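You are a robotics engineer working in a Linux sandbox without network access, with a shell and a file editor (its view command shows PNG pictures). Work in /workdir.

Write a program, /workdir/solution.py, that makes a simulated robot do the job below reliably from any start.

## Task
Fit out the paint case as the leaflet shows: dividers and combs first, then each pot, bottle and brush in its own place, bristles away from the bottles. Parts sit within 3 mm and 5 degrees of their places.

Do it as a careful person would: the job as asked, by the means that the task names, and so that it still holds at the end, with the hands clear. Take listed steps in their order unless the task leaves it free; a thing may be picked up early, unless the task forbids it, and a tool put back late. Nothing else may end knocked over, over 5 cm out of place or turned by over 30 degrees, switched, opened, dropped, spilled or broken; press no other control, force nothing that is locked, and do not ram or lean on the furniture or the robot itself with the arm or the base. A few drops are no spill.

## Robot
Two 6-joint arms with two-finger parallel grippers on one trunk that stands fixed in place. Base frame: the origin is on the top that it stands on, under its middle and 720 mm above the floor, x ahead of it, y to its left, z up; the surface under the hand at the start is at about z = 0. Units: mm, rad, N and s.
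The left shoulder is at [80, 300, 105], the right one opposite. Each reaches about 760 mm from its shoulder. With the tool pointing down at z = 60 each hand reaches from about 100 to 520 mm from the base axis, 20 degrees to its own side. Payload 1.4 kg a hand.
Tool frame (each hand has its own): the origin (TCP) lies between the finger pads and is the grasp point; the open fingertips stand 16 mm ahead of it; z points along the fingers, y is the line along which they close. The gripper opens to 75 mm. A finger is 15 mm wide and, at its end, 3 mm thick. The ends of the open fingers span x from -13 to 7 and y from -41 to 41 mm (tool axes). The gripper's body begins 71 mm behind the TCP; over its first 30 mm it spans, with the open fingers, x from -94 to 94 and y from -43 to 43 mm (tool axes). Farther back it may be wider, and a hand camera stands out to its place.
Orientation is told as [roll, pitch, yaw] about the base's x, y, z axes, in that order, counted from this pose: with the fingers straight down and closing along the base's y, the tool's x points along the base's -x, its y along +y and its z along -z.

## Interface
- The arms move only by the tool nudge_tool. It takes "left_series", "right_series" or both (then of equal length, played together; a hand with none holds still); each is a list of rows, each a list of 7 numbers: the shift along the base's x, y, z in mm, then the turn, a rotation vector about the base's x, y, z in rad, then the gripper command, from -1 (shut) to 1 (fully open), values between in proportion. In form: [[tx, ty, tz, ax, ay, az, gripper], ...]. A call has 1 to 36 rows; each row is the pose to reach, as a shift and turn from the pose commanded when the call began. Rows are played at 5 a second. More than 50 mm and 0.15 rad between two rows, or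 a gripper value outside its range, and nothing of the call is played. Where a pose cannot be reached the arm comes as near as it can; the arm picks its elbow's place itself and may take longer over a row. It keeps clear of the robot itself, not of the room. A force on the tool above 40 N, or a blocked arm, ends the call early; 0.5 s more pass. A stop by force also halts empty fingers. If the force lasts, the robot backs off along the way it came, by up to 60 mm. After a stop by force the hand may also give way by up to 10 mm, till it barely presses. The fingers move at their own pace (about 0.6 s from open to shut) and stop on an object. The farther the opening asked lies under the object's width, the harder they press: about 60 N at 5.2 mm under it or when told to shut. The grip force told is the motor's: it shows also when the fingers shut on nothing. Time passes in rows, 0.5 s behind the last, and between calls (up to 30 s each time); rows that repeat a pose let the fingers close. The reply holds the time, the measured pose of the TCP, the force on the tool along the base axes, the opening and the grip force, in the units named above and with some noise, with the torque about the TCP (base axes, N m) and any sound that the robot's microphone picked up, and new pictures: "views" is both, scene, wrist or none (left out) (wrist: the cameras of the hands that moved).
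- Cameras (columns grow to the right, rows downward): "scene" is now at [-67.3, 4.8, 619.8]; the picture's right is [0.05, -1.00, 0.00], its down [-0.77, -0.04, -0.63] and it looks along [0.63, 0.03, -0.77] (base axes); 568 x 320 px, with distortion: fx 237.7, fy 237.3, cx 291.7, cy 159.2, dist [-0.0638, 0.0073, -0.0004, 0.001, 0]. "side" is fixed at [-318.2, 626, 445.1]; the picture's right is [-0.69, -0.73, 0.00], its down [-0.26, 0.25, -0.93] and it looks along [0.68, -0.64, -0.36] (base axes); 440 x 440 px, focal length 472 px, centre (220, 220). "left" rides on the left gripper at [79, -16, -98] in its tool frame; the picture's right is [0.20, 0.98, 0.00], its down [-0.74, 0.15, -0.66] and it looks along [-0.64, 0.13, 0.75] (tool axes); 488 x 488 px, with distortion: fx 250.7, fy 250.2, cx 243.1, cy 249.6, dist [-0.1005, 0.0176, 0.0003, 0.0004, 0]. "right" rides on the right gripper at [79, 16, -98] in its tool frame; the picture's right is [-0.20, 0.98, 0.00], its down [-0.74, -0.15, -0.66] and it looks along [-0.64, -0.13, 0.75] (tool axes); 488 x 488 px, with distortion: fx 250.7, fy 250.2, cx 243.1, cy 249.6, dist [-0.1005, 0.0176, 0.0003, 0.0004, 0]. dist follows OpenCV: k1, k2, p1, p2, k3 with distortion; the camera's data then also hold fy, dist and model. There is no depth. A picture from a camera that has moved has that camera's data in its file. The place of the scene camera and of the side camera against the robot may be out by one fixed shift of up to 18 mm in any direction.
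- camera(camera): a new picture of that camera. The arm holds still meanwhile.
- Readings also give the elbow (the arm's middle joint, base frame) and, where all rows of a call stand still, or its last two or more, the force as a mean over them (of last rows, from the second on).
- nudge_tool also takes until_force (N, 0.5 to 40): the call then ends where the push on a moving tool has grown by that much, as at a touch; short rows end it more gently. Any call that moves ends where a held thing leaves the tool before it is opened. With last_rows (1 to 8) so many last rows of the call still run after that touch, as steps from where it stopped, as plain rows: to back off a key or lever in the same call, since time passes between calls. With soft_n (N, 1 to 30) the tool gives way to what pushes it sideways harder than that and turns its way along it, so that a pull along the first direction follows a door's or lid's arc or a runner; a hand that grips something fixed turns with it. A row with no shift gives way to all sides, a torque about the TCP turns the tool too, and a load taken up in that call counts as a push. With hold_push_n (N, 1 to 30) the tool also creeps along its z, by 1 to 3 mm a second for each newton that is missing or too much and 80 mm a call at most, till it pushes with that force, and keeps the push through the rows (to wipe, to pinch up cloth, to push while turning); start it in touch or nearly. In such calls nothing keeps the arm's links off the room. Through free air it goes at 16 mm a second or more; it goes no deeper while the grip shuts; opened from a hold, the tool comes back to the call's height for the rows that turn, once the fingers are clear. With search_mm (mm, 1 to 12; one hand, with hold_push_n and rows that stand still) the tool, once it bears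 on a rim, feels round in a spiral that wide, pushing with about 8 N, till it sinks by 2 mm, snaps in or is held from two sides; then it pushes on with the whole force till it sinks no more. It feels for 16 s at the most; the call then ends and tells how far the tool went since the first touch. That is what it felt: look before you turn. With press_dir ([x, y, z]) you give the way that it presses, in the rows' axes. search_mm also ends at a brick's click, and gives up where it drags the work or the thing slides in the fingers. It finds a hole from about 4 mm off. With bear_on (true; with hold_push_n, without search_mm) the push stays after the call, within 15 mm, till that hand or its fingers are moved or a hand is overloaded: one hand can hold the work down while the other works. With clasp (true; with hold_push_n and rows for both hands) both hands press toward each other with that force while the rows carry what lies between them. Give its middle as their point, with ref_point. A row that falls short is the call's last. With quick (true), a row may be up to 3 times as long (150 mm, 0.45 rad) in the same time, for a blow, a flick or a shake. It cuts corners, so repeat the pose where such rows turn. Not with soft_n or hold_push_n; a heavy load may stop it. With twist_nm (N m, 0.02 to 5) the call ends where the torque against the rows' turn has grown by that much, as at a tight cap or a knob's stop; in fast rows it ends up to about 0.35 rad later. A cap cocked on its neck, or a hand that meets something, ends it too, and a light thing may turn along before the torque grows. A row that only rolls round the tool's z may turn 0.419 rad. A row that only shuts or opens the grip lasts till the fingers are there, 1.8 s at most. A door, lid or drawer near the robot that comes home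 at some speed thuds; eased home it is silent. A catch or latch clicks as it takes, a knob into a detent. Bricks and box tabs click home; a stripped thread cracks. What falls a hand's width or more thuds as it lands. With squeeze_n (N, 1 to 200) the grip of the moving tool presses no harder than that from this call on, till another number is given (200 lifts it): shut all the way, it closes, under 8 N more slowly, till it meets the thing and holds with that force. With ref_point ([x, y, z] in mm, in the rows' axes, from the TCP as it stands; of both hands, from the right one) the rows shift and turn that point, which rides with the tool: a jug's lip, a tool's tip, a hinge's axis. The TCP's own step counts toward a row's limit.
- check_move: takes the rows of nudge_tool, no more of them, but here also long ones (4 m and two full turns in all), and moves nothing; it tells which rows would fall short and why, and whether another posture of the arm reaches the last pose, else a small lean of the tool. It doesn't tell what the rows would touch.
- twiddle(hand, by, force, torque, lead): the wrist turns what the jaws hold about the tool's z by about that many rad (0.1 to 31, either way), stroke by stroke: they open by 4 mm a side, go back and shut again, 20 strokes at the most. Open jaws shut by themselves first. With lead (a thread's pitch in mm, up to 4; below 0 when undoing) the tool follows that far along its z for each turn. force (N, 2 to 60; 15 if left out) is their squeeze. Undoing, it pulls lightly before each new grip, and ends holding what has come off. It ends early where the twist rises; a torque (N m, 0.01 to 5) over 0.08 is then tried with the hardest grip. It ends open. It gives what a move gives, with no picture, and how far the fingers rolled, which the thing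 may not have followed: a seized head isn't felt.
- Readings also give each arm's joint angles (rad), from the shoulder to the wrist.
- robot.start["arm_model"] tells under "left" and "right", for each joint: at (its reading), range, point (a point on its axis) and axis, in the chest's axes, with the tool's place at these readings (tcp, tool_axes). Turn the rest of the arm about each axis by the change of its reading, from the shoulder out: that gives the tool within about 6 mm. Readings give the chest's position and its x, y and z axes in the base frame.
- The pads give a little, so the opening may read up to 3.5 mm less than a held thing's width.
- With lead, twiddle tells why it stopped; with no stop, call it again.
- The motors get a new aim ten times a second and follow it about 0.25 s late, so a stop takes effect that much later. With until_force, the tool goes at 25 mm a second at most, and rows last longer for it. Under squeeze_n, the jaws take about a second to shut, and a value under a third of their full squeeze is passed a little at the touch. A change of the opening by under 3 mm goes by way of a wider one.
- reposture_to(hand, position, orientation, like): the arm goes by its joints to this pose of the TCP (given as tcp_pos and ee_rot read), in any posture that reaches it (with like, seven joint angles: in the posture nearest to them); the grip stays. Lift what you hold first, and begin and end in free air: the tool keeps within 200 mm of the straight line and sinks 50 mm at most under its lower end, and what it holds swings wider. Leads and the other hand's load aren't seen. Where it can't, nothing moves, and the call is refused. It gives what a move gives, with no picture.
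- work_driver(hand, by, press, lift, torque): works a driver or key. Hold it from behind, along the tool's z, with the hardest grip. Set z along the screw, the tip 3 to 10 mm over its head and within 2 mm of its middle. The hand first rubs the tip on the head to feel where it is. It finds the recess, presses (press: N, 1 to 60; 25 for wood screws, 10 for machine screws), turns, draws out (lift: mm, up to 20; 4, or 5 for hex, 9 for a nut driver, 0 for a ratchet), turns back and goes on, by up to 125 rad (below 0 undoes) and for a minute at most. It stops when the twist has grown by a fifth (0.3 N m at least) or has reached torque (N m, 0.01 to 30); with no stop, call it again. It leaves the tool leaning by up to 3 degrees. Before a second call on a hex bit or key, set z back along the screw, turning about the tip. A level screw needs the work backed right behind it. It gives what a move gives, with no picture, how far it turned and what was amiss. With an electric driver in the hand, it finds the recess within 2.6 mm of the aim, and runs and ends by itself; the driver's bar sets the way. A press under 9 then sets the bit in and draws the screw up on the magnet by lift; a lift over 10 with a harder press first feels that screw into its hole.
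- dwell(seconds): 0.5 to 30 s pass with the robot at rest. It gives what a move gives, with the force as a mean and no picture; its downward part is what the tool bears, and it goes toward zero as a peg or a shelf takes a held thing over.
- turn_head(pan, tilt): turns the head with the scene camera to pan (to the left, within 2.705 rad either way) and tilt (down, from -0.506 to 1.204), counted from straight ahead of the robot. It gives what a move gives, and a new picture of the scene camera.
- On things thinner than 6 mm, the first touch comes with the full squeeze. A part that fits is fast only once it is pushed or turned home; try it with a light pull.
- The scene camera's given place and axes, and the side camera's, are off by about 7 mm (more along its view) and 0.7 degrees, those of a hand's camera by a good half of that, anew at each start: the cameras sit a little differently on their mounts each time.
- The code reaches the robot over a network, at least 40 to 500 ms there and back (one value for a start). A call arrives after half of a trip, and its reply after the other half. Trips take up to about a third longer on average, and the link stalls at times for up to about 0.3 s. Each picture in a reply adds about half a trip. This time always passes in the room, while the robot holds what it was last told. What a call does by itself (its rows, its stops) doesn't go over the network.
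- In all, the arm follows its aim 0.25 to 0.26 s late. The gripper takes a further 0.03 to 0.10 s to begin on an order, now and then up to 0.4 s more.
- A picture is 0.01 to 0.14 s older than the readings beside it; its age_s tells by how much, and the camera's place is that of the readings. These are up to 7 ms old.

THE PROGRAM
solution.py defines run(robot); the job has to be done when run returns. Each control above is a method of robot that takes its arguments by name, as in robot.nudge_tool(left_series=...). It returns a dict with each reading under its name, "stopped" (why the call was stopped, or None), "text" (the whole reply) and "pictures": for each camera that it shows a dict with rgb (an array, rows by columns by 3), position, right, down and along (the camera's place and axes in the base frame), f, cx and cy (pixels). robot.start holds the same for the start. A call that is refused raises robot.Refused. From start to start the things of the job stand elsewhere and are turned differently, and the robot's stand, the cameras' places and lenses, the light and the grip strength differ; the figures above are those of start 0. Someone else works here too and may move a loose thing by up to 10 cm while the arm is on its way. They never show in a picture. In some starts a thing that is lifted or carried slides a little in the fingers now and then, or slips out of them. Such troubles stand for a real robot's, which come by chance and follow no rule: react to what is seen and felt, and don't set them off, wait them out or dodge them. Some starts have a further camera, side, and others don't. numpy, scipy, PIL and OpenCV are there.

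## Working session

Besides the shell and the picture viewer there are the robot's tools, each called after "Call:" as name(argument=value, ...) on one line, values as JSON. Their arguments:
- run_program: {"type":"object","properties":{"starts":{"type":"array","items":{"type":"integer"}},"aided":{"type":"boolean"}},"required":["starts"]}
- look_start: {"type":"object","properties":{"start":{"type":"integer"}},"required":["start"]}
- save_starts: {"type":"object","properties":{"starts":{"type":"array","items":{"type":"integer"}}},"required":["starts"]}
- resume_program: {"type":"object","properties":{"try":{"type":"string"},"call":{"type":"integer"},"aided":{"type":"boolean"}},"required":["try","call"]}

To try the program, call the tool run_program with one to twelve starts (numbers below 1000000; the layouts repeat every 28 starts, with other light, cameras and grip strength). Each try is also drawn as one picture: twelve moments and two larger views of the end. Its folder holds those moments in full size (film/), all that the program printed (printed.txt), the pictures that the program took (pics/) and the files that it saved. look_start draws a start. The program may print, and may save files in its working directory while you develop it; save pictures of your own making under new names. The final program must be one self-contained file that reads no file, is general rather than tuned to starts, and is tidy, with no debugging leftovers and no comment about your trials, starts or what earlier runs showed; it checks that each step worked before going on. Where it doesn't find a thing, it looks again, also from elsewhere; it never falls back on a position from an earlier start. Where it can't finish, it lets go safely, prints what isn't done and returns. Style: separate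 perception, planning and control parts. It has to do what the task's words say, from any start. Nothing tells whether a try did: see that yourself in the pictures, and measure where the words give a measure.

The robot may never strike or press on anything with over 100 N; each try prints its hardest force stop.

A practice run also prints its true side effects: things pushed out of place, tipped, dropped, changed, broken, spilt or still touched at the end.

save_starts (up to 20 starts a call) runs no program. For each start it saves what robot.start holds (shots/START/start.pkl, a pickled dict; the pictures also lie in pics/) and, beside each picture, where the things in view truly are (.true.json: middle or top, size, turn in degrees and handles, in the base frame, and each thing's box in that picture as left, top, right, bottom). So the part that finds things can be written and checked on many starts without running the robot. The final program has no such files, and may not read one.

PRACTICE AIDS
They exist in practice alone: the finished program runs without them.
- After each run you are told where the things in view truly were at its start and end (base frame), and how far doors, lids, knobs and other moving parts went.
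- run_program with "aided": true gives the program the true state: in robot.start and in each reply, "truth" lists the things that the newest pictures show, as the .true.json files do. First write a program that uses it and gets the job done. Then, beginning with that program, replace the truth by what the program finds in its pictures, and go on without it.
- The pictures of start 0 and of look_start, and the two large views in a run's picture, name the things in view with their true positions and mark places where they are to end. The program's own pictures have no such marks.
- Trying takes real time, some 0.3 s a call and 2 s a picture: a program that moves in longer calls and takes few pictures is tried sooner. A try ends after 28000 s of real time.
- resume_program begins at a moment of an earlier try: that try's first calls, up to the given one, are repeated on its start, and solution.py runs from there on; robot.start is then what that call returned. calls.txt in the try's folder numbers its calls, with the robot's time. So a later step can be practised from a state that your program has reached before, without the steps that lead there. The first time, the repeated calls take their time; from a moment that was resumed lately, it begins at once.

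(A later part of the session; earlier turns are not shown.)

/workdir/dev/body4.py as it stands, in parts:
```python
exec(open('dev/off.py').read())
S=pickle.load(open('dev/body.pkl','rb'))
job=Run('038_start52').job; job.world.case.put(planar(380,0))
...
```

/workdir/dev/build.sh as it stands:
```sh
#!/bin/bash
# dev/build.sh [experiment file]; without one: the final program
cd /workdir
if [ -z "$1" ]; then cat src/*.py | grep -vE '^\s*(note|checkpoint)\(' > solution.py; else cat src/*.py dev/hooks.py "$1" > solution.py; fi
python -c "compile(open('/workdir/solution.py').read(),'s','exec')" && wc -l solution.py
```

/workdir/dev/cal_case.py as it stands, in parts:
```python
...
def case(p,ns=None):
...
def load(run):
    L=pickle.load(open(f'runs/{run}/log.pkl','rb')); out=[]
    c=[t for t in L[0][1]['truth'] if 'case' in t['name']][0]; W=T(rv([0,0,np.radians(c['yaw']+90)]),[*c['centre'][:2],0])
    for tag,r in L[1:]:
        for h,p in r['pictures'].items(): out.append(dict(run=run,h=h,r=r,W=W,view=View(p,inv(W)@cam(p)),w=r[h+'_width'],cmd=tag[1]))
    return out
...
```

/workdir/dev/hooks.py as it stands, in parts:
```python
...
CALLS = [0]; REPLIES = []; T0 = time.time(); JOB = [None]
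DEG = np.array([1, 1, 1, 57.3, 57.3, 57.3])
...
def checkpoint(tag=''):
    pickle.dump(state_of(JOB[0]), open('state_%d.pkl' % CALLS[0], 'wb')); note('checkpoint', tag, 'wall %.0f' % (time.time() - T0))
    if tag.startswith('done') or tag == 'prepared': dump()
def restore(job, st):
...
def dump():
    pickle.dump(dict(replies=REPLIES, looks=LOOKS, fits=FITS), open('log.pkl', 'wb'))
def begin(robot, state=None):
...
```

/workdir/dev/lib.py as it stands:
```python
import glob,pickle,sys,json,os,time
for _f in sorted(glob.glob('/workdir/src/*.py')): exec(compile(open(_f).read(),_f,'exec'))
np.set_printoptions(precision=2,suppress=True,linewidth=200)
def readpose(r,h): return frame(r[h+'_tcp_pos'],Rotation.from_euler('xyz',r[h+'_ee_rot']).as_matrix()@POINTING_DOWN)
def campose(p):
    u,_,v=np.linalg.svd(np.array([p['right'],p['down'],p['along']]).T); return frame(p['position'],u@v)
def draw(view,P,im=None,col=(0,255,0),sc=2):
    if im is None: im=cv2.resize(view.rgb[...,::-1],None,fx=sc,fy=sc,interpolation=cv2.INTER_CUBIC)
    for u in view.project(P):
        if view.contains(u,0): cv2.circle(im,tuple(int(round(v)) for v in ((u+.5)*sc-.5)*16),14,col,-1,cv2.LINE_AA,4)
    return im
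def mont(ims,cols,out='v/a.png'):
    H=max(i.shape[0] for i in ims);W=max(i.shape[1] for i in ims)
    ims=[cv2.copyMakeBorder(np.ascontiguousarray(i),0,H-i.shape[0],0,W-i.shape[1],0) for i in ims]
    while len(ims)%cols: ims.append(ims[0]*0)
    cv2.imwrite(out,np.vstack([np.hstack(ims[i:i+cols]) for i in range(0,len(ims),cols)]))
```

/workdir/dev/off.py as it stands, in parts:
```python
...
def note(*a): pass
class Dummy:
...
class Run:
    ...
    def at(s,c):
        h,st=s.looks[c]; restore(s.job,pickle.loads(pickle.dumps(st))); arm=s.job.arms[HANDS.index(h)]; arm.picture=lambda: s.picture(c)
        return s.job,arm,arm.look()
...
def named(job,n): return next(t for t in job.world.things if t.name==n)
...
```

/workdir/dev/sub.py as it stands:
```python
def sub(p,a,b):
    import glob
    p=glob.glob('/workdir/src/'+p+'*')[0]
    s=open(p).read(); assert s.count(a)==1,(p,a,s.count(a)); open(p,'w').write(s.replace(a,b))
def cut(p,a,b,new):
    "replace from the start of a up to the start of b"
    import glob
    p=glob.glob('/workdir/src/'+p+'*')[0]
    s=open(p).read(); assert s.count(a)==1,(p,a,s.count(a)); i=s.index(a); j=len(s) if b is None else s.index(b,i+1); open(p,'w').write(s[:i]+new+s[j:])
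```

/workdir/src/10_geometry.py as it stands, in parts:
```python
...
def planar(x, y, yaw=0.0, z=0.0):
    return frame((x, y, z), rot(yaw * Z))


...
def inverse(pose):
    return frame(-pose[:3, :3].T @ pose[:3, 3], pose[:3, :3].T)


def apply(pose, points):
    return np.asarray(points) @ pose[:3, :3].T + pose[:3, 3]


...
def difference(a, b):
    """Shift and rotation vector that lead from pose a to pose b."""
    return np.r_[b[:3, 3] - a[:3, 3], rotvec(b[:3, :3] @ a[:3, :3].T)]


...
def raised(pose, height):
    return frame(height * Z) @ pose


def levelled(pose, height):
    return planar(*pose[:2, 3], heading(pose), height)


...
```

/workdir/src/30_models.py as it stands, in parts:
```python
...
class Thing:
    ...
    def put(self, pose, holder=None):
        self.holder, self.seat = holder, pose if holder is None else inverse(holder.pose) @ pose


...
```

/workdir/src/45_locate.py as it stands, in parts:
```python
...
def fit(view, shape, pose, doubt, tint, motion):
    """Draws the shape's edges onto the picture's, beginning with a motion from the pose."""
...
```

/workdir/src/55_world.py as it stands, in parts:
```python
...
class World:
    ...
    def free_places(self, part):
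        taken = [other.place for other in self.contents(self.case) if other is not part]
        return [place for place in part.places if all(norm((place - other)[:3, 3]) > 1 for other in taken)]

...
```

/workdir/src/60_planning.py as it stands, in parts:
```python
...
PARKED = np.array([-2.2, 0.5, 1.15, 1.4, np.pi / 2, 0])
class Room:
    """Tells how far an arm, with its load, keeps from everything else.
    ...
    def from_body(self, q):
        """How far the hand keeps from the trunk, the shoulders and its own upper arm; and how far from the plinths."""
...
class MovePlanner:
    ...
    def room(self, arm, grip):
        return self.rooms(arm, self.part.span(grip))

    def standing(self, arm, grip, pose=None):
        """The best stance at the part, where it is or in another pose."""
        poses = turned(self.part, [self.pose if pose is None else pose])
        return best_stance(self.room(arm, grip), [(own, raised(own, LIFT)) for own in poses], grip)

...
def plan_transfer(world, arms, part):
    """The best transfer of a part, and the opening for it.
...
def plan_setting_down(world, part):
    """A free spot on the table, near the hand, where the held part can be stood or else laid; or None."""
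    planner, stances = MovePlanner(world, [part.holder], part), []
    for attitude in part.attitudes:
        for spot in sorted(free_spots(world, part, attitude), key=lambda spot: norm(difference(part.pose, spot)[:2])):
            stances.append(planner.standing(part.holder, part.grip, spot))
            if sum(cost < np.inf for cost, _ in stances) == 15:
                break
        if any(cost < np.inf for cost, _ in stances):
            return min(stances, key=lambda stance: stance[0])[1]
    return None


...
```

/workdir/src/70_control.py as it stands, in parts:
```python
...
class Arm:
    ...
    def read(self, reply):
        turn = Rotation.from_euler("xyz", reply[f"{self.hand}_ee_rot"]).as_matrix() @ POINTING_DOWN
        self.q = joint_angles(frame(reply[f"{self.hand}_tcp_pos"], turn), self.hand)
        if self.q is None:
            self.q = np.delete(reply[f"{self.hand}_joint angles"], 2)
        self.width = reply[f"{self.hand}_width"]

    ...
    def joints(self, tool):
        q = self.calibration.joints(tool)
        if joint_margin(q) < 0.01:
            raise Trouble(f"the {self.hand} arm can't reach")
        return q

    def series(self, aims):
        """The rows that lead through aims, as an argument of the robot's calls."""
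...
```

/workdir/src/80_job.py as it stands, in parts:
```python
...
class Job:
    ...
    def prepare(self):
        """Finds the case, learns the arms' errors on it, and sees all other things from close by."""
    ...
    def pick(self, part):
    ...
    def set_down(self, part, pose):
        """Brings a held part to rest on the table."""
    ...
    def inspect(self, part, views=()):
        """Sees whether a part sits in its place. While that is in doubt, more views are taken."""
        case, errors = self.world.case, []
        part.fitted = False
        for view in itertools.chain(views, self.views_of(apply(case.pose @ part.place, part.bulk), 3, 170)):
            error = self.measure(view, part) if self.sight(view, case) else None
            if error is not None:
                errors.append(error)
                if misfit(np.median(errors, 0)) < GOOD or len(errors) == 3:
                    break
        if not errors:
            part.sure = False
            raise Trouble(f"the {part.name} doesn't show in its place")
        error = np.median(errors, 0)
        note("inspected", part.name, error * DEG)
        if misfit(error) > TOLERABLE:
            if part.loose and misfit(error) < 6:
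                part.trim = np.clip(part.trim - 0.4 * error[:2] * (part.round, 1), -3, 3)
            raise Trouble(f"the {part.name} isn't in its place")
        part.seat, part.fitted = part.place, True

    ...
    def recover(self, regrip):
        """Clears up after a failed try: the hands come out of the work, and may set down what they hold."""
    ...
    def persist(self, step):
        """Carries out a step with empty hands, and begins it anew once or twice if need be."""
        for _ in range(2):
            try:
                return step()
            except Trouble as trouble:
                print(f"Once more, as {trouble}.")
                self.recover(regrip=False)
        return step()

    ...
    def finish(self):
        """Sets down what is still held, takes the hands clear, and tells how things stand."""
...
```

```bash
cd /workdir; cut -c1-170 runs/039_start55/log.txt | head -60; ls runs/039_start55/pics | tail -5
```

```text
796 plan black brush left 0.63 False 18.80 [-10.     0.     8.     0.47  -0.     3.11]
804   locate ['brush rack'] e0.66 c0.69 s1.62 sh0.96 [-1.09 -0.19 -3.52  0.57 -0.04 -0.17] 0.4s
804   locate ['black brush'] e0.37 c0.05 s0.35 sh0.75 [-0.43 -0.38  0.02 -0.01  0.01  0.62] 0.1s
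804   locate ['black brush'] e0.80 c0.18 s0.88 sh0.72 [-0.99 -3.79  3.78 -0.51 -1.05 15.97] 0.1s
804 plan black brush left 0.44 False 18.80 [-10.     0.     8.     0.47  -0.     3.11]
807   locate ['brush rack'] e0.68 c0.77 s1.76 sh0.95 [ 1.1  -0.11 -2.89  0.4  -0.24  0.15] 0.3s
807   locate ['black brush'] e0.79 c0.17 s0.97 sh0.82 [-0.05 -0.07 -0.07  0.07  0.04  0.1 ] 0.1s
809 at grip [-0.33  0.57 -0.8   0.2   0.14  0.16]
810 width 7.60 [-0.33  0.67 -0.7   0.2   0.15  0.16]
814   locate ['black brush'] e0.77 c0.38 s0.86 sh0.37 [-0.94 -0.16  1.05 -0.    0.71 -0.12] 0.2s
814   locate ['case'] e0.48 c0.33 s0.79 sh0.63 [ 1.98 -2.29 -0.74  0.06  0.5  -0.08] 0.8s
814   locate ['case'] e0.27 c0.28 s0.32 sh0.61 [17.29 13.84 -2.13  0.26  0.29  2.15] 0.7s
814   locate ['case'] e0.43 c0.20 s0.44 sh0.55 [-1.35 -5.24 -0.55  0.3   0.13 15.17] 0.8s
814   locate ['case'] e0.27 c0.16 s0.28 sh0.86 [ 0.55  1.57 -1.61  0.31 -0.07 -0.14] 0.8s
814   locate ['case'] e0.32 c0.13 s0.34 sh0.75 [-5.1   1.24 -4.48  0.08 -0.1  -3.26] 0.7s
817   locate ['black brush'] e0.76 c0.46 s0.84 sh0.37 [-0.4  -0.04 -0.56 -0.    0.34 -0.03] 0.2s
817   locate ['case'] e0.54 c0.36 s0.92 sh0.70 [ 2.44 -1.33 -0.58 -0.05 -0.12  0.03] 0.7s
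817   locate ['case'] e0.25 c0.23 s0.36 sh0.87 [-0.77  8.02  2.32 -0.25  0.42  0.73] 0.8s
817   locate ['case'] e0.29 c0.15 s0.40 sh0.91 [-2.17 -0.62 -1.03 -0.05  0.12 -0.25] 0.8s
817   locate ['case'] e0.24 c0.16 s0.30 sh0.85 [ 6.05  3.55 -2.62  0.1  -0.27  0.37] 0.8s
817   locate ['case'] e0.27 c0.16 s0.31 sh0.83 [-1.19 -1.29  2.37  0.2   0.28  3.33] 0.7s
820   locate ['black brush'] e0.77 c0.45 s0.85 sh0.37 [-0.15 -0.11 -0.26 -0.    0.05 -0.11] 0.2s
820   locate ['case'] e0.48 c0.33 s0.76 sh0.62 [ 2.01 -2.05 -0.65  0.12  0.58 -0.1 ] 0.8s
820   locate ['case'] e0.26 c0.11 s0.30 sh0.84 [-0.33 -0.17 -1.31  0.68 -0.48 -0.43] 0.8s
820   locate ['case'] e0.24 c0.17 s0.29 sh0.77 [ 0.26  0.45  0.51 -0.17 -0.19  0.03] 0.8s
820   locate ['case'] e0.42 c0.18 s0.42 sh0.55 [-1.09 -5.54 -0.33  0.02  0.64 15.3 ] 0.7s
820   locate ['case'] e0.32 c0.12 s0.32 sh0.74 [-3.38  4.04 -3.93 -0.23 -0.29 -3.11] 0.7s
823   locate ['black brush'] e0.76 c0.46 s0.85 sh0.37 [-0.06  0.02 -0.37 -0.   -0.09  0.07] 0.2s
823   locate ['case'] e0.54 c0.34 s0.89 sh0.70 [ 2.67 -1.1  -0.76  0.02 -0.17 -0.01] 0.7s
823   locate ['case'] e0.27 c0.15 s0.36 sh0.81 [  3.91 -11.51  -0.9    0.36   0.4    3.87] 0.7s
823   locate ['case'] e0.29 c0.13 s0.34 sh0.87 [ -3.2  -11.87   1.39   0.79   0.02   3.2 ] 0.7s
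823   locate ['case'] e0.25 c0.22 s0.28 sh0.73 [ 0.38  0.5  -0.3   0.25  0.15 -0.13] 0.7s
823   locate ['case'] e0.29 c0.12 s0.36 sh0.87 [-5.83 -6.54  2.81  0.08  0.52 -4.61] 0.7s
823 TROUBLE black brush the black brush can't be lined up with its place
836   locate ['case'] e0.59 c0.49 s1.19 sh0.93 [1.79 1.59 0.17 0.13 0.29 0.73] 0.8s
836   locate ['case'] e0.58 c0.48 s1.05 sh0.93 [ 20.27  -8.13   0.13   0.18   0.28 -12.66] 0.7s
836   locate ['case'] e0.46 c0.47 s0.82 sh0.93 [  9.3  -16.25  -2.78  -0.86   0.19  13.44] 0.7s
836   locate ['case'] e0.36 c0.25 s0.56 sh0.85 [ 0.44 11.45 -0.04  0.63 -0.62  0.86] 0.7s
836   locate ['case'] e0.37 c0.21 s0.57 sh0.91 [ 0.35  0.39  0.45 -0.18  0.05 -0.66] 0.7s
845   locate ['black brush'] e0.71 c0.54 s0.84 sh0.37 [ 0.85  0.19  1.85 -0.   -0.23  0.18] 0.2s
845   locate ['case'] e0.51 c0.29 s0.73 sh0.64 [ 1.74 -2.05  0.42  0.21 -0.22  0.08] 0.7s
845   locate ['case'] e0.35 c0.15 s0.34 sh0.90 [ 7.38 -5.33  0.54  0.28 -0.66 -1.87] 0.7s
845   locate ['case'] e0.29 c0.13 s0.30 sh0.83 [  0.95 -10.39  -1.    -0.27  -0.51  10.25] 0.7s
845   locate ['case'] e0.26 c0.18 s0.27 sh0.84 [  7.68 -15.07  -0.3    0.14   0.33   0.31] 0.7s
845   locate ['case'] e0.32 c0.16 s0.31 sh0.84 [ 8.77 -1.51 -1.63  0.02 -0.46 -1.12] 0.7s
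848   locate ['black brush'] e0.79 c0.47 s0.90 sh0.37 [ 0.3   0.07  0.69 -0.   -0.05  0.04] 0.2s
848   locate ['case'] e0.48 c0.37 s0.79 sh0.65 [ 2.3  -2.99 -1.65 -0.65 -0.29 -0.12] 0.7s
848   locate ['case'] e0.27 c0.19 s0.48 sh0.68 [ 0.85 -1.56 -0.16 -0.03  0.47  0.25] 0.7s
848   locate ['case'] e0.29 c0.16 s0.36 sh0.84 [-12.47   1.22  -0.43  -0.16  -0.44  -9.15] 0.7s
848   locate ['case'] e0.27 c0.12 s0.28 sh0.77 [-0.04 -0.1   0.12 -0.71  0.14 -0.92] 0.7s
848   locate ['case'] e0.27 c0.10 s0.29 sh0.95 [-0.01 -0.63  0.15  0.32 -0.49 -2.31] 0.7s
851   locate ['black brush'] e0.74 c0.48 s0.84 sh0.39 [ 1.19  0.23  1.24 -0.   -1.23  0.21] 0.2s
851   locate ['case'] e0.54 c0.30 s0.77 sh0.64 [ 2.47 -2.33 -0.32 -0.06 -0.05 -0.39] 0.7s
851   locate ['case'] e0.28 c0.17 s0.32 sh0.80 [ 2.9  -9.61 -1.93 -0.16 -0.09 -1.75] 0.7s
851   locate ['case'] e0.29 c0.21 s0.29 sh0.79 [ 4.09 -5.67  0.22  0.16 -0.42 -3.34] 0.8s
851   locate ['case'] e0.30 c0.14 s0.35 sh0.92 [ 0.29  0.08  0.93 -0.03  0.06  0.5 ] 0.8s
851   locate ['case'] e0.30 c0.17 s0.28 sh0.83 [-9.19  5.9  -0.81  0.3  -0.3   4.35] 0.7s
854   locate ['black brush'] e0.80 c0.50 s0.93 sh0.39 [ 0.53  0.05 -0.34 -0.   -1.11  0.1 ] 0.2s
854   locate ['case'] e0.51 c0.36 s0.81 sh0.64 [ 2.71 -0.26  0.22 -0.35  0.49 -0.22] 0.8s
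854   locate ['case'] e0.24 c0.19 s0.43 sh0.63 [-0.43  1.69  0.94  0.63  0.44  0.29] 0.8s
986_left.png
989_left.json
989_left.png
992_left.json
992_left.png
```

View /workdir/runs/039_start55/film.png

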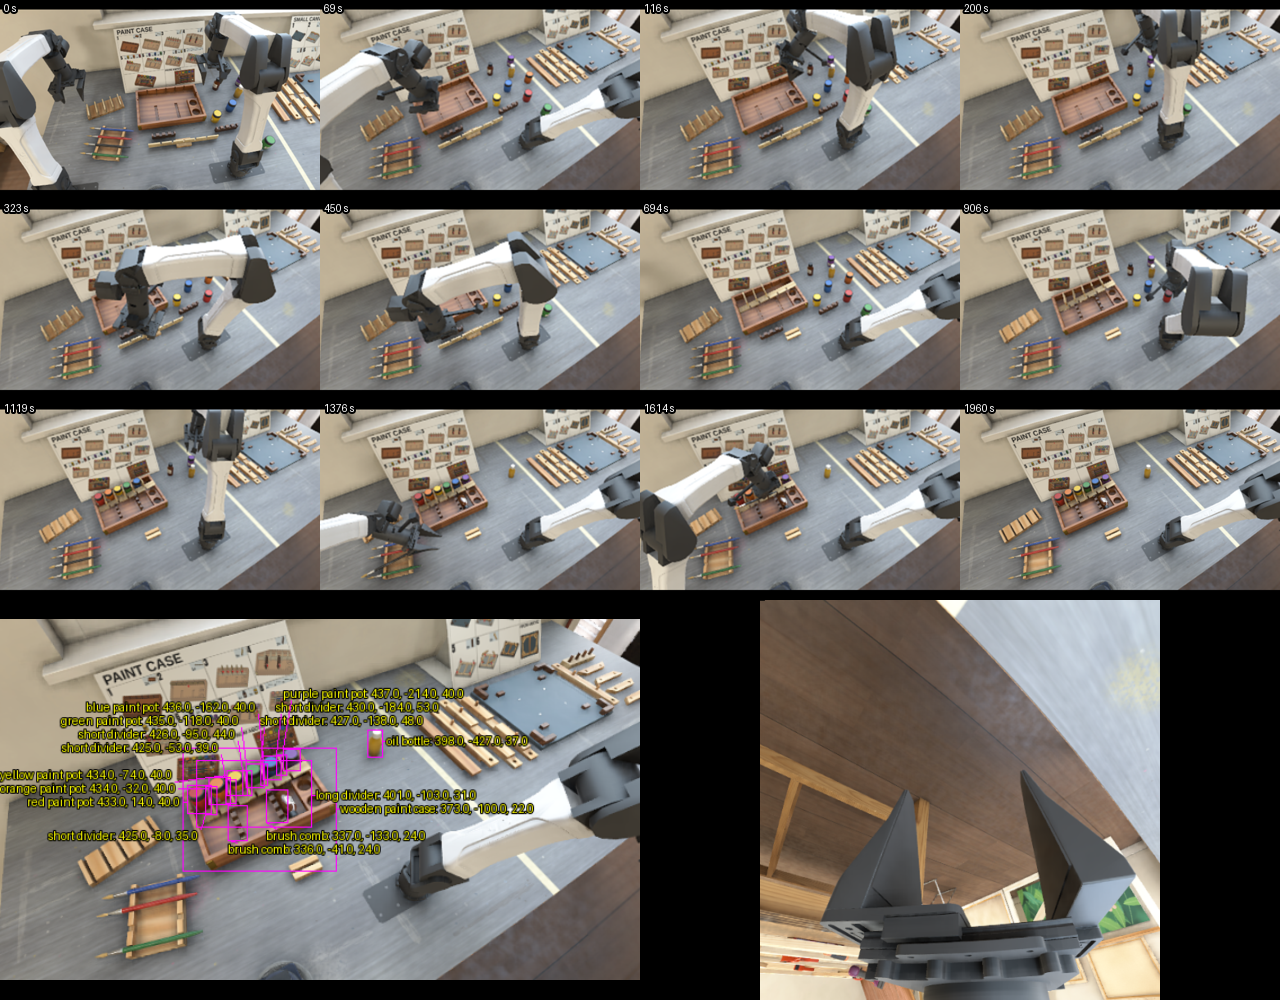

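```bash
cd /workdir; export OMP_NUM_THREADS=1; cat > /tmp/ed.py <<'E'
exec(open('dev/sub.py').read())
sub('60','''            stances.append(planner.standing(part.holder, part.grip, spot))
''','''            lowest = apply(spot @ part.grip, planner.room(part.holder, part.grip).points)[:, 2].min()
            spot = raised(spot, np.clip(2 - lowest, 0, 9))  # the fingertips may reach below a thin part
            stances.append(planner.standing(part.holder, part.grip, spot))
''')
sub('80','''        """Carries out a step with empty hands, and begins it anew once or twice if need be."""''',
'''        """Carries out a step, and begins it anew once or twice if need be."""''')
sub('80','''            part.fitted = False
            self.recover(regrip=True)
''','''            part.fitted = False
            self.persist(lambda: self.recover(regrip=True))
''')
E
python /tmp/ed.py; cat > dev/e7.py <<'E'
def displace(job, part, dice, mode):
    part.place = job.world.free_places(part)[0]
    plan = job.pick(part); holder, seat = part.origin
    if mode == 'A':
        motion = dice.uniform(-1, 1, 3) * (42, 8, .22)
        pose = raised(levelled(plan.source, plan.source[2, 3]) @ planar(*motion) @ inverse(levelled(plan.source, plan.source[2, 3])) @ plan.source, 4)
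    else:
        pose = plan_setting_down(job.world, part)
    job.set_down(part, pose)
    note('DISPLACED', part.name, mode, apply(part.pose, part.shape.middle), difference(plan.source, part.pose) * DEG)
    part.holder, part.seat, part.sure = holder, seat, True
def run(robot):
    job = begin(robot); dice = np.random.default_rng(int(abs(sum(robot.start['left_tcp_pos'])) * 1000 + robot.start['pictures']['scene']['rgb'].sum()))
    try:
        job.prepare(); checkpoint('prepared')
        todo = [('comb 1', ''), ('comb 2', ''), ('black brush', ''), ('blue brush', 'A'), ('green brush', 'B'), ('red brush', 'A')]
        if dice.random() < .5: todo = [('long divider', dice.choice(['', 'B'])), ('short divider 1', 'B')] + todo
        for name, mode in todo:
            part = next(p for p in job.world.parts if p.name == name)
            try:
                if mode: displace(job, part, dice, mode)
            except Trouble as t: note('DISPLACING FAILED', t); job.recover(False)
            try: job.fit(part)
            except Trouble as t: note('ESCAPED', t)
            note('RESULT', name, part.fitted); print(name, mode, part.fitted)
    except Exception: traceback.print_exc()
    dump(); job.finish(); dump(); print('calls', CALLS[0], 'wall %.0f' % (time.time() - T0))
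E
dev/build.sh dev/e7.py
cat > dev/t8.py <<'E'
exec(open('dev/off.py').read())
R=Run('039_start55'); job,arm,view=R.at(814); part=named(job,'black brush')
import time; t=time.time(); P=plan_setting_down(job.world,part); print(P, time.time()-t)
job=Job(Dummy(pickle.load(open('/workdir/shots/0/start.pkl','rb')))); JOB[0]=job; restore(job,'runs/038_start52/state_268.pkl')
part=named(job,'red pot'); plan,o=plan_transfer(job.world,job.arms,part)
q=plan.arm.joints(plan.source@plan.grip); print(plan.arm.hand,plan.cost,plan.relay,q,Room(job.world,plan.arm,o).from_body(q))
a=job.arms[1]; a.aim=PARKED
print(np.array(a.series(np.linspace(PARKED,[1.4,-.38,2.4,1.1,1.57,-1.09],10))['right_series']))
E
python dev/t8.py
```

```text
2811 solution.py
[[ -0.84  -0.55   0.   146.72]
 [  0.55  -0.84   0.    26.98]
 [  0.     0.     1.    10.88]
 [  0.     0.     0.     1.  ]] 0.16714739799499512
left 2.360330680274448 False [ 1.6   0.47  1.52  0.69  1.49 -0.23] (np.float64(14.269983969764517), np.float64(23.185881403843723))
[[  0.     0.     0.     0.     0.     0.     1.  ]
 [135.19 -37.87   1.18   0.01   0.01   0.52   1.  ]
 [265.06 -21.16   0.05   0.02   0.02   1.04   1.  ]
 [369.83  39.94  -3.48   0.03   0.03   1.56   1.  ]
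 [436.76 129.13  -9.46   0.03   0.05   2.08   1.  ]
 [461.51 227.76 -17.95   0.03   0.07   2.6    1.  ]
 [447.7  318.62 -28.94   0.02   0.1    3.12   1.  ]
 [405.   388.93 -42.42  -0.     0.14   3.64   1.  ]
 [346.22 431.92 -58.37  -0.04   0.18   4.16   1.  ]
 [284.41 447.07 -76.7   -0.1    0.25   4.68   1.  ]]
```

```bash
cd /workdir; export OMP_NUM_THREADS=1; cat > dev/body5.py <<'E'
exec(open('dev/off.py').read())
S=pickle.load(open('dev/body.pkl','rb'))
job=Job(Dummy(pickle.load(open('/workdir/shots/0/start.pkl','rb')))); job.world.case.put(planar(380,0))
rooms={a.hand:Room(job.world,a,50) for a in job.arms}
V=np.array([rooms[h].from_body(q) for h,q,m in S]); y=np.array([s[2]>0 for s in S])
k=V[:,1]>18; v=V[k,0]; y=y[k]
print([(t,int(y[(v>=t)&(v<t+4)].sum()),int(((v>=t)&(v<t+4)).sum())) for t in range(-8,70,4)], y[v>=70].sum())
E
python dev/body5.py
```

```text
[(-8, 2, 25), (-4, 3, 51), (0, 6, 71), (4, 11, 143), (8, 7, 176), (12, 5, 174), (16, 1, 265), (20, 7, 313), (24, 0, 384), (28, 0, 472), (32, 1, 482), (36, 2, 542), (40, 1, 591), (44, 4, 630), (48, 0, 681), (52, 1, 595), (56, 0, 570), (60, 0, 540), (64, 0, 586), (68, 0, 499)] 0
```

Call:
run_program(starts=[55,3,7,12,20,25], aided=true)

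```text
start 55: the program ran to its end; ended at 1618 s after 916 calls; force stops 0; side effects: none; picture: runs/040_start55/film.png
truly, at the start (base frame, mm): wooden paint case middle [371.0, -100.0, 22.0], turned -90.0 degrees; long divider middle [191.0, -128.0, 20.0], turned -91.0 degrees; short divider middle [396.0, 263.0, 20.0], turned -74.0 degrees; short divider middle [406.0, 229.0, 20.0], turned -74.0 degrees; short divider middle [416.0, 194.0, 20.0], turned -74.0 degrees; short divider middle [426.0, 160.0, 20.0], turned -74.0 degrees; short divider middle [436.0, 125.0, 20.0], turned -74.0 degrees; brush comb middle [232.0, -54.0, 15.0], turned -1.0 degrees; brush comb middle [222.0, -319.0, 15.0], turned -179.0 degrees; red paint pot middle [226.0, -424.0, 28.0], turned 57.0 degrees; orange paint pot middle [315.0, -500.0, 28.0], turned 102.0 degrees; yellow paint pot middle [274.0, -289.0, 28.0], turned 149.0 degrees; green paint pot middle [126.0, -447.0, 28.0], turned -78.0 degrees; blue paint pot middle [317.0, -377.0, 28.0], turned 63.0 degrees; purple paint pot middle [462.0, -492.0, 28.0], turned -128.0 degrees; oil bottle middle [389.0, -447.0, 37.0], turned 19.0 degrees
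truly, at the end (base frame, mm): wooden paint case middle [371.0, -100.0, 22.0], turned -90.0 degrees; long divider middle [408.0, -100.0, 27.0], turned 90.0 degrees; short divider middle [201.0, -174.0, 11.0], turned -67.0 degrees; short divider middle [419.0, 224.0, 20.0], turned -77.0 degrees; short divider middle [428.0, 189.0, 20.0], turned -77.0 degrees; short divider middle [440.0, 155.0, 20.0], turned -77.0 degrees; short divider middle [444.0, 138.0, 17.0], turned 62.0 degrees; brush comb middle [338.0, -135.0, 20.0], turned -90.0 degrees; brush comb middle [338.0, -40.0, 20.0], turned -90.0 degrees; red paint pot middle [226.0, -424.0, 28.0], turned 57.0 degrees; orange paint pot middle [315.0, -500.0, 28.0], turned 102.0 degrees; yellow paint pot middle [274.0, -289.0, 28.0], turned 149.0 degrees; green paint pot middle [126.0, -447.0, 28.0], turned -78.0 degrees; blue paint pot middle [317.0, -377.0, 28.0], turned 63.0 degrees; purple paint pot middle [462.0, -492.0, 28.0], turned -128.0 degrees; oil bottle middle [389.0, -447.0, 37.0], turned 19.0 degrees
long divider B True
Try 1: the short divider 1 wasn't gripped.
Try 2: the short divider 1 is out of reach.
Try 3: the short divider 1 wasn't gripped.
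Try 4: the short divider 1 can't be made out.
Try 5: the divider rack is nowhere to be seen.
short divider 1 B False
comb 1  True
comb 2  True
black brush  True
blue brush A True
green brush B True
red brush A True
Not done: short divider 1, short divider 2, short divider 3, short divider 4, short divider 5, red pot, orange pot, yellow pot, green pot, blue pot, purple pot, brown bottle, oil bottle.
calls 916 wall 1122

start 3: the program ran to its end; ended at 801 s after 453 calls; force stops 0; side effects: none; picture: runs/040_start3/film.png
truly, at the start (base frame, mm): wooden paint case middle [365.0, -111.0, 22.0], turned -91.0 degrees; long divider middle [151.0, -123.0, 20.0], turned -80.0 degrees; short divider middle [400.0, 230.0, 20.0], turned -90.0 degrees; short divider middle [400.0, 194.0, 20.0], turned -90.0 degrees; short divider middle [400.0, 158.0, 20.0], turned -90.0 degrees; short divider middle [400.0, 122.0, 20.0], turned -90.0 degrees; short divider middle [400.0, 86.0, 20.0], turned -90.0 degrees; brush comb middle [238.0, -23.0, 15.0], turned 0.0 degrees; brush comb middle [232.0, -201.0, 15.0], turned -165.0 degrees; red paint pot middle [253.0, -408.0, 28.0], turned -32.0 degrees; orange paint pot middle [364.0, -402.0, 28.0], turned -178.0 degrees; yellow paint pot middle [481.0, -525.0, 28.0], turned -149.0 degrees; green paint pot middle [388.0, -320.0, 28.0], turned -74.0 degrees; blue paint pot middle [261.0, -502.0, 28.0], turned 132.0 degrees; purple paint pot middle [125.0, -522.0, 28.0], turned -34.0 degrees; oil bottle middle [222.0, -307.0, 37.0], turned 73.0 degrees
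truly, at the end (base frame, mm): wooden paint case middle [366.0, -111.0, 22.0], turned -91.0 degrees; long divider middle [151.0, -123.0, 20.0], turned -80.0 degrees; short divider middle [400.0, 230.0, 20.0], turned -90.0 degrees; short divider middle [400.0, 194.0, 20.0], turned -90.0 degrees; short divider middle [400.0, 158.0, 20.0], turned -90.0 degrees; short divider middle [400.0, 122.0, 20.0], turned -90.0 degrees; short divider middle [400.0, 86.0, 20.0], turned -90.0 degrees; brush comb middle [333.0, -146.0, 20.0], turned -91.0 degrees; brush comb middle [335.0, -51.0, 20.0], turned 89.0 degrees; red paint pot middle [253.0, -408.0, 28.0], turned -32.0 degrees; orange paint pot middle [364.0, -402.0, 28.0], turned -178.0 degrees; yellow paint pot middle [481.0, -525.0, 28.0], turned -149.0 degrees; green paint pot middle [388.0, -320.0, 28.0], turned -74.0 degrees; blue paint pot middle [261.0, -502.0, 28.0], turned 132.0 degrees; purple paint pot middle [125.0, -522.0, 28.0], turned -34.0 degrees; oil bottle middle [222.0, -307.0, 37.0], turned 73.0 degrees
comb 1  True
comb 2  True
Try 1: the black brush isn't in its place.
black brush  True
Try 1: the blue brush isn't in its place.
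Try 2: the blue brush isn't in its place.
blue brush A True
green brush B True
Try 1: the red brush doesn't go in.
red brush A True
Not done: long divider, short divider 1, short divider 2, short divider 3, short divider 4, short divider 5, red pot, orange pot, yellow pot, green pot, blue pot, purple pot, brown bottle, oil bottle.
calls 453 wall 558

start 7: the program ran to its end; ended at 619 s after 327 calls; force stops 0; side effects: none; picture: runs/040_start7/film.png
truly, at the start (base frame, mm): wooden paint case middle [371.0, 200.0, 22.0], turned -90.0 degrees; long divider middle [177.0, 152.0, 20.0], turned -89.0 degrees; short divider middle [414.0, 522.0, 20.0], turned -89.0 degrees; short divider middle [414.0, 486.0, 20.0], turned -89.0 degrees; short divider middle [415.0, 450.0, 20.0], turned -89.0 degrees; short divider middle [415.0, 414.0, 20.0], turned -89.0 degrees; short divider middle [415.0, 378.0, 20.0], turned -89.0 degrees; brush comb middle [236.0, 166.0, 15.0], turned -10.0 degrees; brush comb middle [80.0, 135.0, 15.0], turned -36.0 degrees; red paint pot middle [234.0, -158.0, 28.0], turned 169.0 degrees; orange paint pot middle [147.0, -62.0, 28.0], turned -104.0 degrees; yellow paint pot middle [224.0, -88.0, 28.0], turned -19.0 degrees; green paint pot middle [229.0, -24.0, 28.0], turned -170.0 degrees; blue paint pot middle [479.0, -37.0, 28.0], turned 92.0 degrees; purple paint pot middle [364.0, -17.0, 28.0], turned 78.0 degrees; oil bottle middle [370.0, -114.0, 37.0], turned 120.0 degrees
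truly, at the end (base frame, mm): wooden paint case middle [371.0, 200.0, 22.0], turned -90.0 degrees; long divider middle [177.0, 152.0, 20.0], turned -89.0 degrees; short divider middle [414.0, 522.0, 20.0], turned -89.0 degrees; short divider middle [414.0, 486.0, 20.0], turned -89.0 degrees; short divider middle [415.0, 450.0, 20.0], turned -89.0 degrees; short divider middle [415.0, 414.0, 20.0], turned -89.0 degrees; short divider middle [415.0, 378.0, 20.0], turned -89.0 degrees; brush comb middle [338.0, 165.0, 20.0], turned 90.0 degrees; brush comb middle [338.0, 260.0, 20.0], turned 90.0 degrees; red paint pot middle [234.0, -158.0, 28.0], turned 169.0 degrees; orange paint pot middle [147.0, -62.0, 28.0], turned -104.0 degrees; yellow paint pot middle [224.0, -88.0, 28.0], turned -19.0 degrees; green paint pot middle [229.0, -24.0, 28.0], turned -170.0 degrees; blue paint pot middle [479.0, -37.0, 28.0], turned 92.0 degrees; purple paint pot middle [364.0, -17.0, 28.0], turned 78.0 degrees; oil bottle middle [370.0, -114.0, 37.0], turned 120.0 degrees
comb 1  True
comb 2  True
black brush  True
blue brush A True
green brush B True
red brush A True
Not done: long divider, short divider 1, short divider 2, short divider 3, short divider 4, short divider 5, red pot, orange pot, yellow pot, green pot, blue pot, purple pot, brown bottle, oil bottle.
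calls 327 wall 437

start 12: the program ran to its end; ended at 977 s after 585 calls; force stops 0; side effects: none; picture: runs/040_start12/film.png
truly, at the start (base frame, mm): wooden paint case middle [371.0, 0.0, 22.0], turned -90.0 degrees; long divider middle [156.0, -43.0, 20.0], turned -93.0 degrees; short divider middle [489.0, 371.0, 20.0], turned -97.0 degrees; short divider middle [485.0, 335.0, 20.0], turned -97.0 degrees; short divider middle [481.0, 300.0, 20.0], turned -97.0 degrees; short divider middle [476.0, 264.0, 20.0], turned -97.0 degrees; short divider middle [472.0, 228.0, 20.0], turned -97.0 degrees; brush comb middle [253.0, 9.0, 15.0], turned -1.0 degrees; brush comb middle [42.0, -103.0, 15.0], turned -9.0 degrees; red paint pot middle [294.0, -347.0, 28.0], turned 163.0 degrees; orange paint pot middle [227.0, -180.0, 28.0], turned -87.0 degrees; yellow paint pot middle [208.0, -403.0, 28.0], turned 15.0 degrees; green paint pot middle [171.0, -240.0, 28.0], turned -62.0 degrees; blue paint pot middle [164.0, -328.0, 28.0], turned 153.0 degrees; purple paint pot middle [339.0, -283.0, 28.0], turned -160.0 degrees; oil bottle middle [459.0, -208.0, 37.0], turned -179.0 degrees
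truly, at the end (base frame, mm): wooden paint case middle [371.0, 0.0, 22.0], turned -90.0 degrees; long divider middle [156.0, -43.0, 20.0], turned -93.0 degrees; short divider middle [489.0, 371.0, 20.0], turned -97.0 degrees; short divider middle [485.0, 335.0, 20.0], turned -97.0 degrees; short divider middle [481.0, 300.0, 20.0], turned -97.0 degrees; short divider middle [476.0, 264.0, 20.0], turned -97.0 degrees; short divider middle [472.0, 228.0, 20.0], turned -97.0 degrees; brush comb middle [338.0, 60.0, 20.0], turned 90.0 degrees; brush comb middle [338.0, -35.0, 20.0], turned -90.0 degrees; red paint pot middle [294.0, -347.0, 28.0], turned 163.0 degrees; orange paint pot middle [227.0, -180.0, 28.0], turned -87.0 degrees; yellow paint pot middle [208.0, -403.0, 28.0], turned 15.0 degrees; green paint pot middle [171.0, -240.0, 28.0], turned -62.0 degrees; blue paint pot middle [164.0, -328.0, 28.0], turned 153.0 degrees; purple paint pot middle [339.0, -283.0, 28.0], turned -160.0 degrees; oil bottle middle [459.0, -208.0, 37.0], turned -179.0 degrees
Try 1: the left arm was stopped: stopped in row 8 (left hand): the held thing left the tool; the commanded pose is now the measured one.
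The comb 1 slipped out of the fingers.
comb 1  True
comb 2  True
black brush  True
Try 1: the blue brush isn't in its place.
Try 2: the blue brush isn't in its place.
blue brush A True
green brush B True
Try 1: the red brush isn't in its place.
Try 2: the red brush doesn't go in.
red brush A True
Not done: long divider, short divider 1, short divider 2, short divider 3, short divider 4, short divider 5, red pot, orange pot, yellow pot, green pot, blue pot, purple pot, brown bottle, oil bottle.
calls 585 wall 706

start 20: the program ran to its end; ended at 1064 s after 726 calls; force stops 0; side effects: none; picture: runs/040_start20/film.png
truly, at the start (base frame, mm): wooden paint case middle [387.0, 120.0, 22.0], turned -91.0 degrees; long divider middle [183.0, 118.0, 20.0], turned -88.0 degrees; short divider middle [398.0, 464.0, 20.0], turned -80.0 degrees; short divider middle [405.0, 428.0, 20.0], turned -80.0 degrees; short divider middle [411.0, 393.0, 20.0], turned -80.0 degrees; short divider middle [418.0, 358.0, 20.0], turned -80.0 degrees; short divider middle [424.0, 322.0, 20.0], turned -80.0 degrees; brush comb middle [254.0, 139.0, 15.0], turned 169.0 degrees; brush comb middle [252.0, -88.0, 15.0], turned -151.0 degrees; red paint pot middle [131.0, -135.0, 28.0], turned -2.0 degrees; orange paint pot middle [313.0, -206.0, 28.0], turned 107.0 degrees; yellow paint pot middle [337.0, -133.0, 28.0], turned -86.0 degrees; green paint pot middle [407.0, -167.0, 28.0], turned 25.0 degrees; blue paint pot middle [116.0, -60.0, 28.0], turned 111.0 degrees; purple paint pot middle [123.0, 92.0, 28.0], turned -114.0 degrees; oil bottle middle [149.0, -275.0, 37.0], turned -171.0 degrees
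truly, at the end (base frame, mm): wooden paint case middle [387.0, 119.0, 22.0], turned -90.0 degrees; long divider middle [425.0, 120.0, 27.0], turned -90.0 degrees; short divider middle [219.0, 27.0, 3.0], turned 30.0 degrees; short divider middle [404.0, 432.0, 20.0], turned -79.0 degrees; short divider middle [411.0, 394.0, 20.0], turned -79.0 degrees; short divider middle [417.0, 361.0, 20.0], turned -79.0 degrees; short divider middle [424.0, 324.0, 20.0], turned -79.0 degrees; brush comb middle [354.0, 84.0, 20.0], turned 90.0 degrees; brush comb middle [355.0, 180.0, 20.0], turned -90.0 degrees; red paint pot middle [131.0, -135.0, 28.0], turned -2.0 degrees; orange paint pot middle [313.0, -206.0, 28.0], turned 107.0 degrees; yellow paint pot middle [337.0, -133.0, 28.0], turned -86.0 degrees; green paint pot middle [407.0, -167.0, 28.0], turned 25.0 degrees; blue paint pot middle [116.0, -60.0, 28.0], turned 111.0 degrees; purple paint pot middle [123.0, 92.0, 28.0], turned -114.0 degrees; oil bottle middle [149.0, -275.0, 37.0], turned -171.0 degrees
long divider  True
Try 1: the short divider 1 wasn't gripped.
Try 2: the short divider 1 wasn't gripped.
Try 3: the short divider 1 wasn't gripped.
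Try 4: the short divider 1 wasn't gripped.
Try 5: the short divider 1 wasn't gripped.
Try 6: the short divider 1 wasn't gripped.
Try 7: the left arm was stopped: stopped in row 8 (left hand): the held thing left the tool; the commanded pose is now the measured one.
The short divider 1 slipped out of the fingers.
short divider 1 B False
comb 1  True
Try 1: the comb 2 doesn't go in.
comb 2  True
black brush  True
blue brush A True
green brush B True
red brush A True
Not done: short divider 1, short divider 2, short divider 3, short divider 4, short divider 5, red pot, orange pot, yellow pot, green pot, blue pot, purple pot, brown bottle, oil bottle.
calls 726 wall 782

start 25: the program ran to its end; ended at 668 s after 337 calls; force stops 0; side effects: none; picture: runs/040_start25/film.png
truly, at the start (base frame, mm): wooden paint case middle [373.0, 5.0, 22.0], turned -86.0 degrees; long divider middle [184.0, 62.0, 20.0], turned -92.0 degrees; short divider middle [415.0, 379.0, 20.0], turned -74.0 degrees; short divider middle [425.0, 344.0, 20.0], turned -74.0 degrees; short divider middle [435.0, 310.0, 20.0], turned -74.0 degrees; short divider middle [445.0, 275.0, 20.0], turned -74.0 degrees; short divider middle [455.0, 241.0, 20.0], turned -74.0 degrees; brush comb middle [243.0, 54.0, 15.0], turned -5.0 degrees; brush comb middle [229.0, -80.0, 15.0], turned 20.0 degrees; red paint pot middle [520.0, -283.0, 28.0], turned 61.0 degrees; orange paint pot middle [184.0, -186.0, 28.0], turned -31.0 degrees; yellow paint pot middle [125.0, -93.0, 28.0], turned 175.0 degrees; green paint pot middle [391.0, -345.0, 28.0], turned 102.0 degrees; blue paint pot middle [118.0, -27.0, 28.0], turned -116.0 degrees; purple paint pot middle [312.0, -239.0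, 28.0], turned -174.0 degrees; oil bottle middle [203.0, -321.0, 37.0], turned -88.0 degrees
truly, at the end (base frame, mm): wooden paint case middle [373.0, 5.0, 22.0], turned -86.0 degrees; long divider middle [184.0, 62.0, 20.0], turned -92.0 degrees; short divider middle [415.0, 379.0, 20.0], turned -74.0 degrees; short divider middle [425.0, 344.0, 20.0], turned -74.0 degrees; short divider middle [435.0, 310.0, 20.0], turned -74.0 degrees; short divider middle [445.0, 275.0, 20.0], turned -74.0 degrees; short divider middle [455.0, 241.0, 20.0], turned -74.0 degrees; brush comb middle [337.0, 63.0, 20.0], turned 94.0 degrees; brush comb middle [343.0, -33.0, 20.0], turned -86.0 degrees; red paint pot middle [520.0, -283.0, 28.0], turned 61.0 degrees; orange paint pot middle [184.0, -186.0, 28.0], turned -31.0 degrees; yellow paint pot middle [125.0, -93.0, 28.0], turned 175.0 degrees; green paint pot middle [391.0, -345.0, 28.0], turned 102.0 degrees; blue paint pot middle [118.0, -27.0, 28.0], turned -116.0 degrees; purple paint pot middle [312.0, -239.0, 28.0], turned -174.0 degrees; oil bottle middle [203.0, -321.0, 37.0], turned -88.0 degrees
comb 1  True
comb 2  True
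black brush  True
blue brush A True
Try 1: the green brush is out of reach.
green brush B True
red brush A True
Not done: long divider, short divider 1, short divider 2, short divider 3, short divider 4, short divider 5, red pot, orange pot, yellow pot, green pot, blue pot, purple pot, brown bottle, oil bottle.
calls 337 wall 483
```

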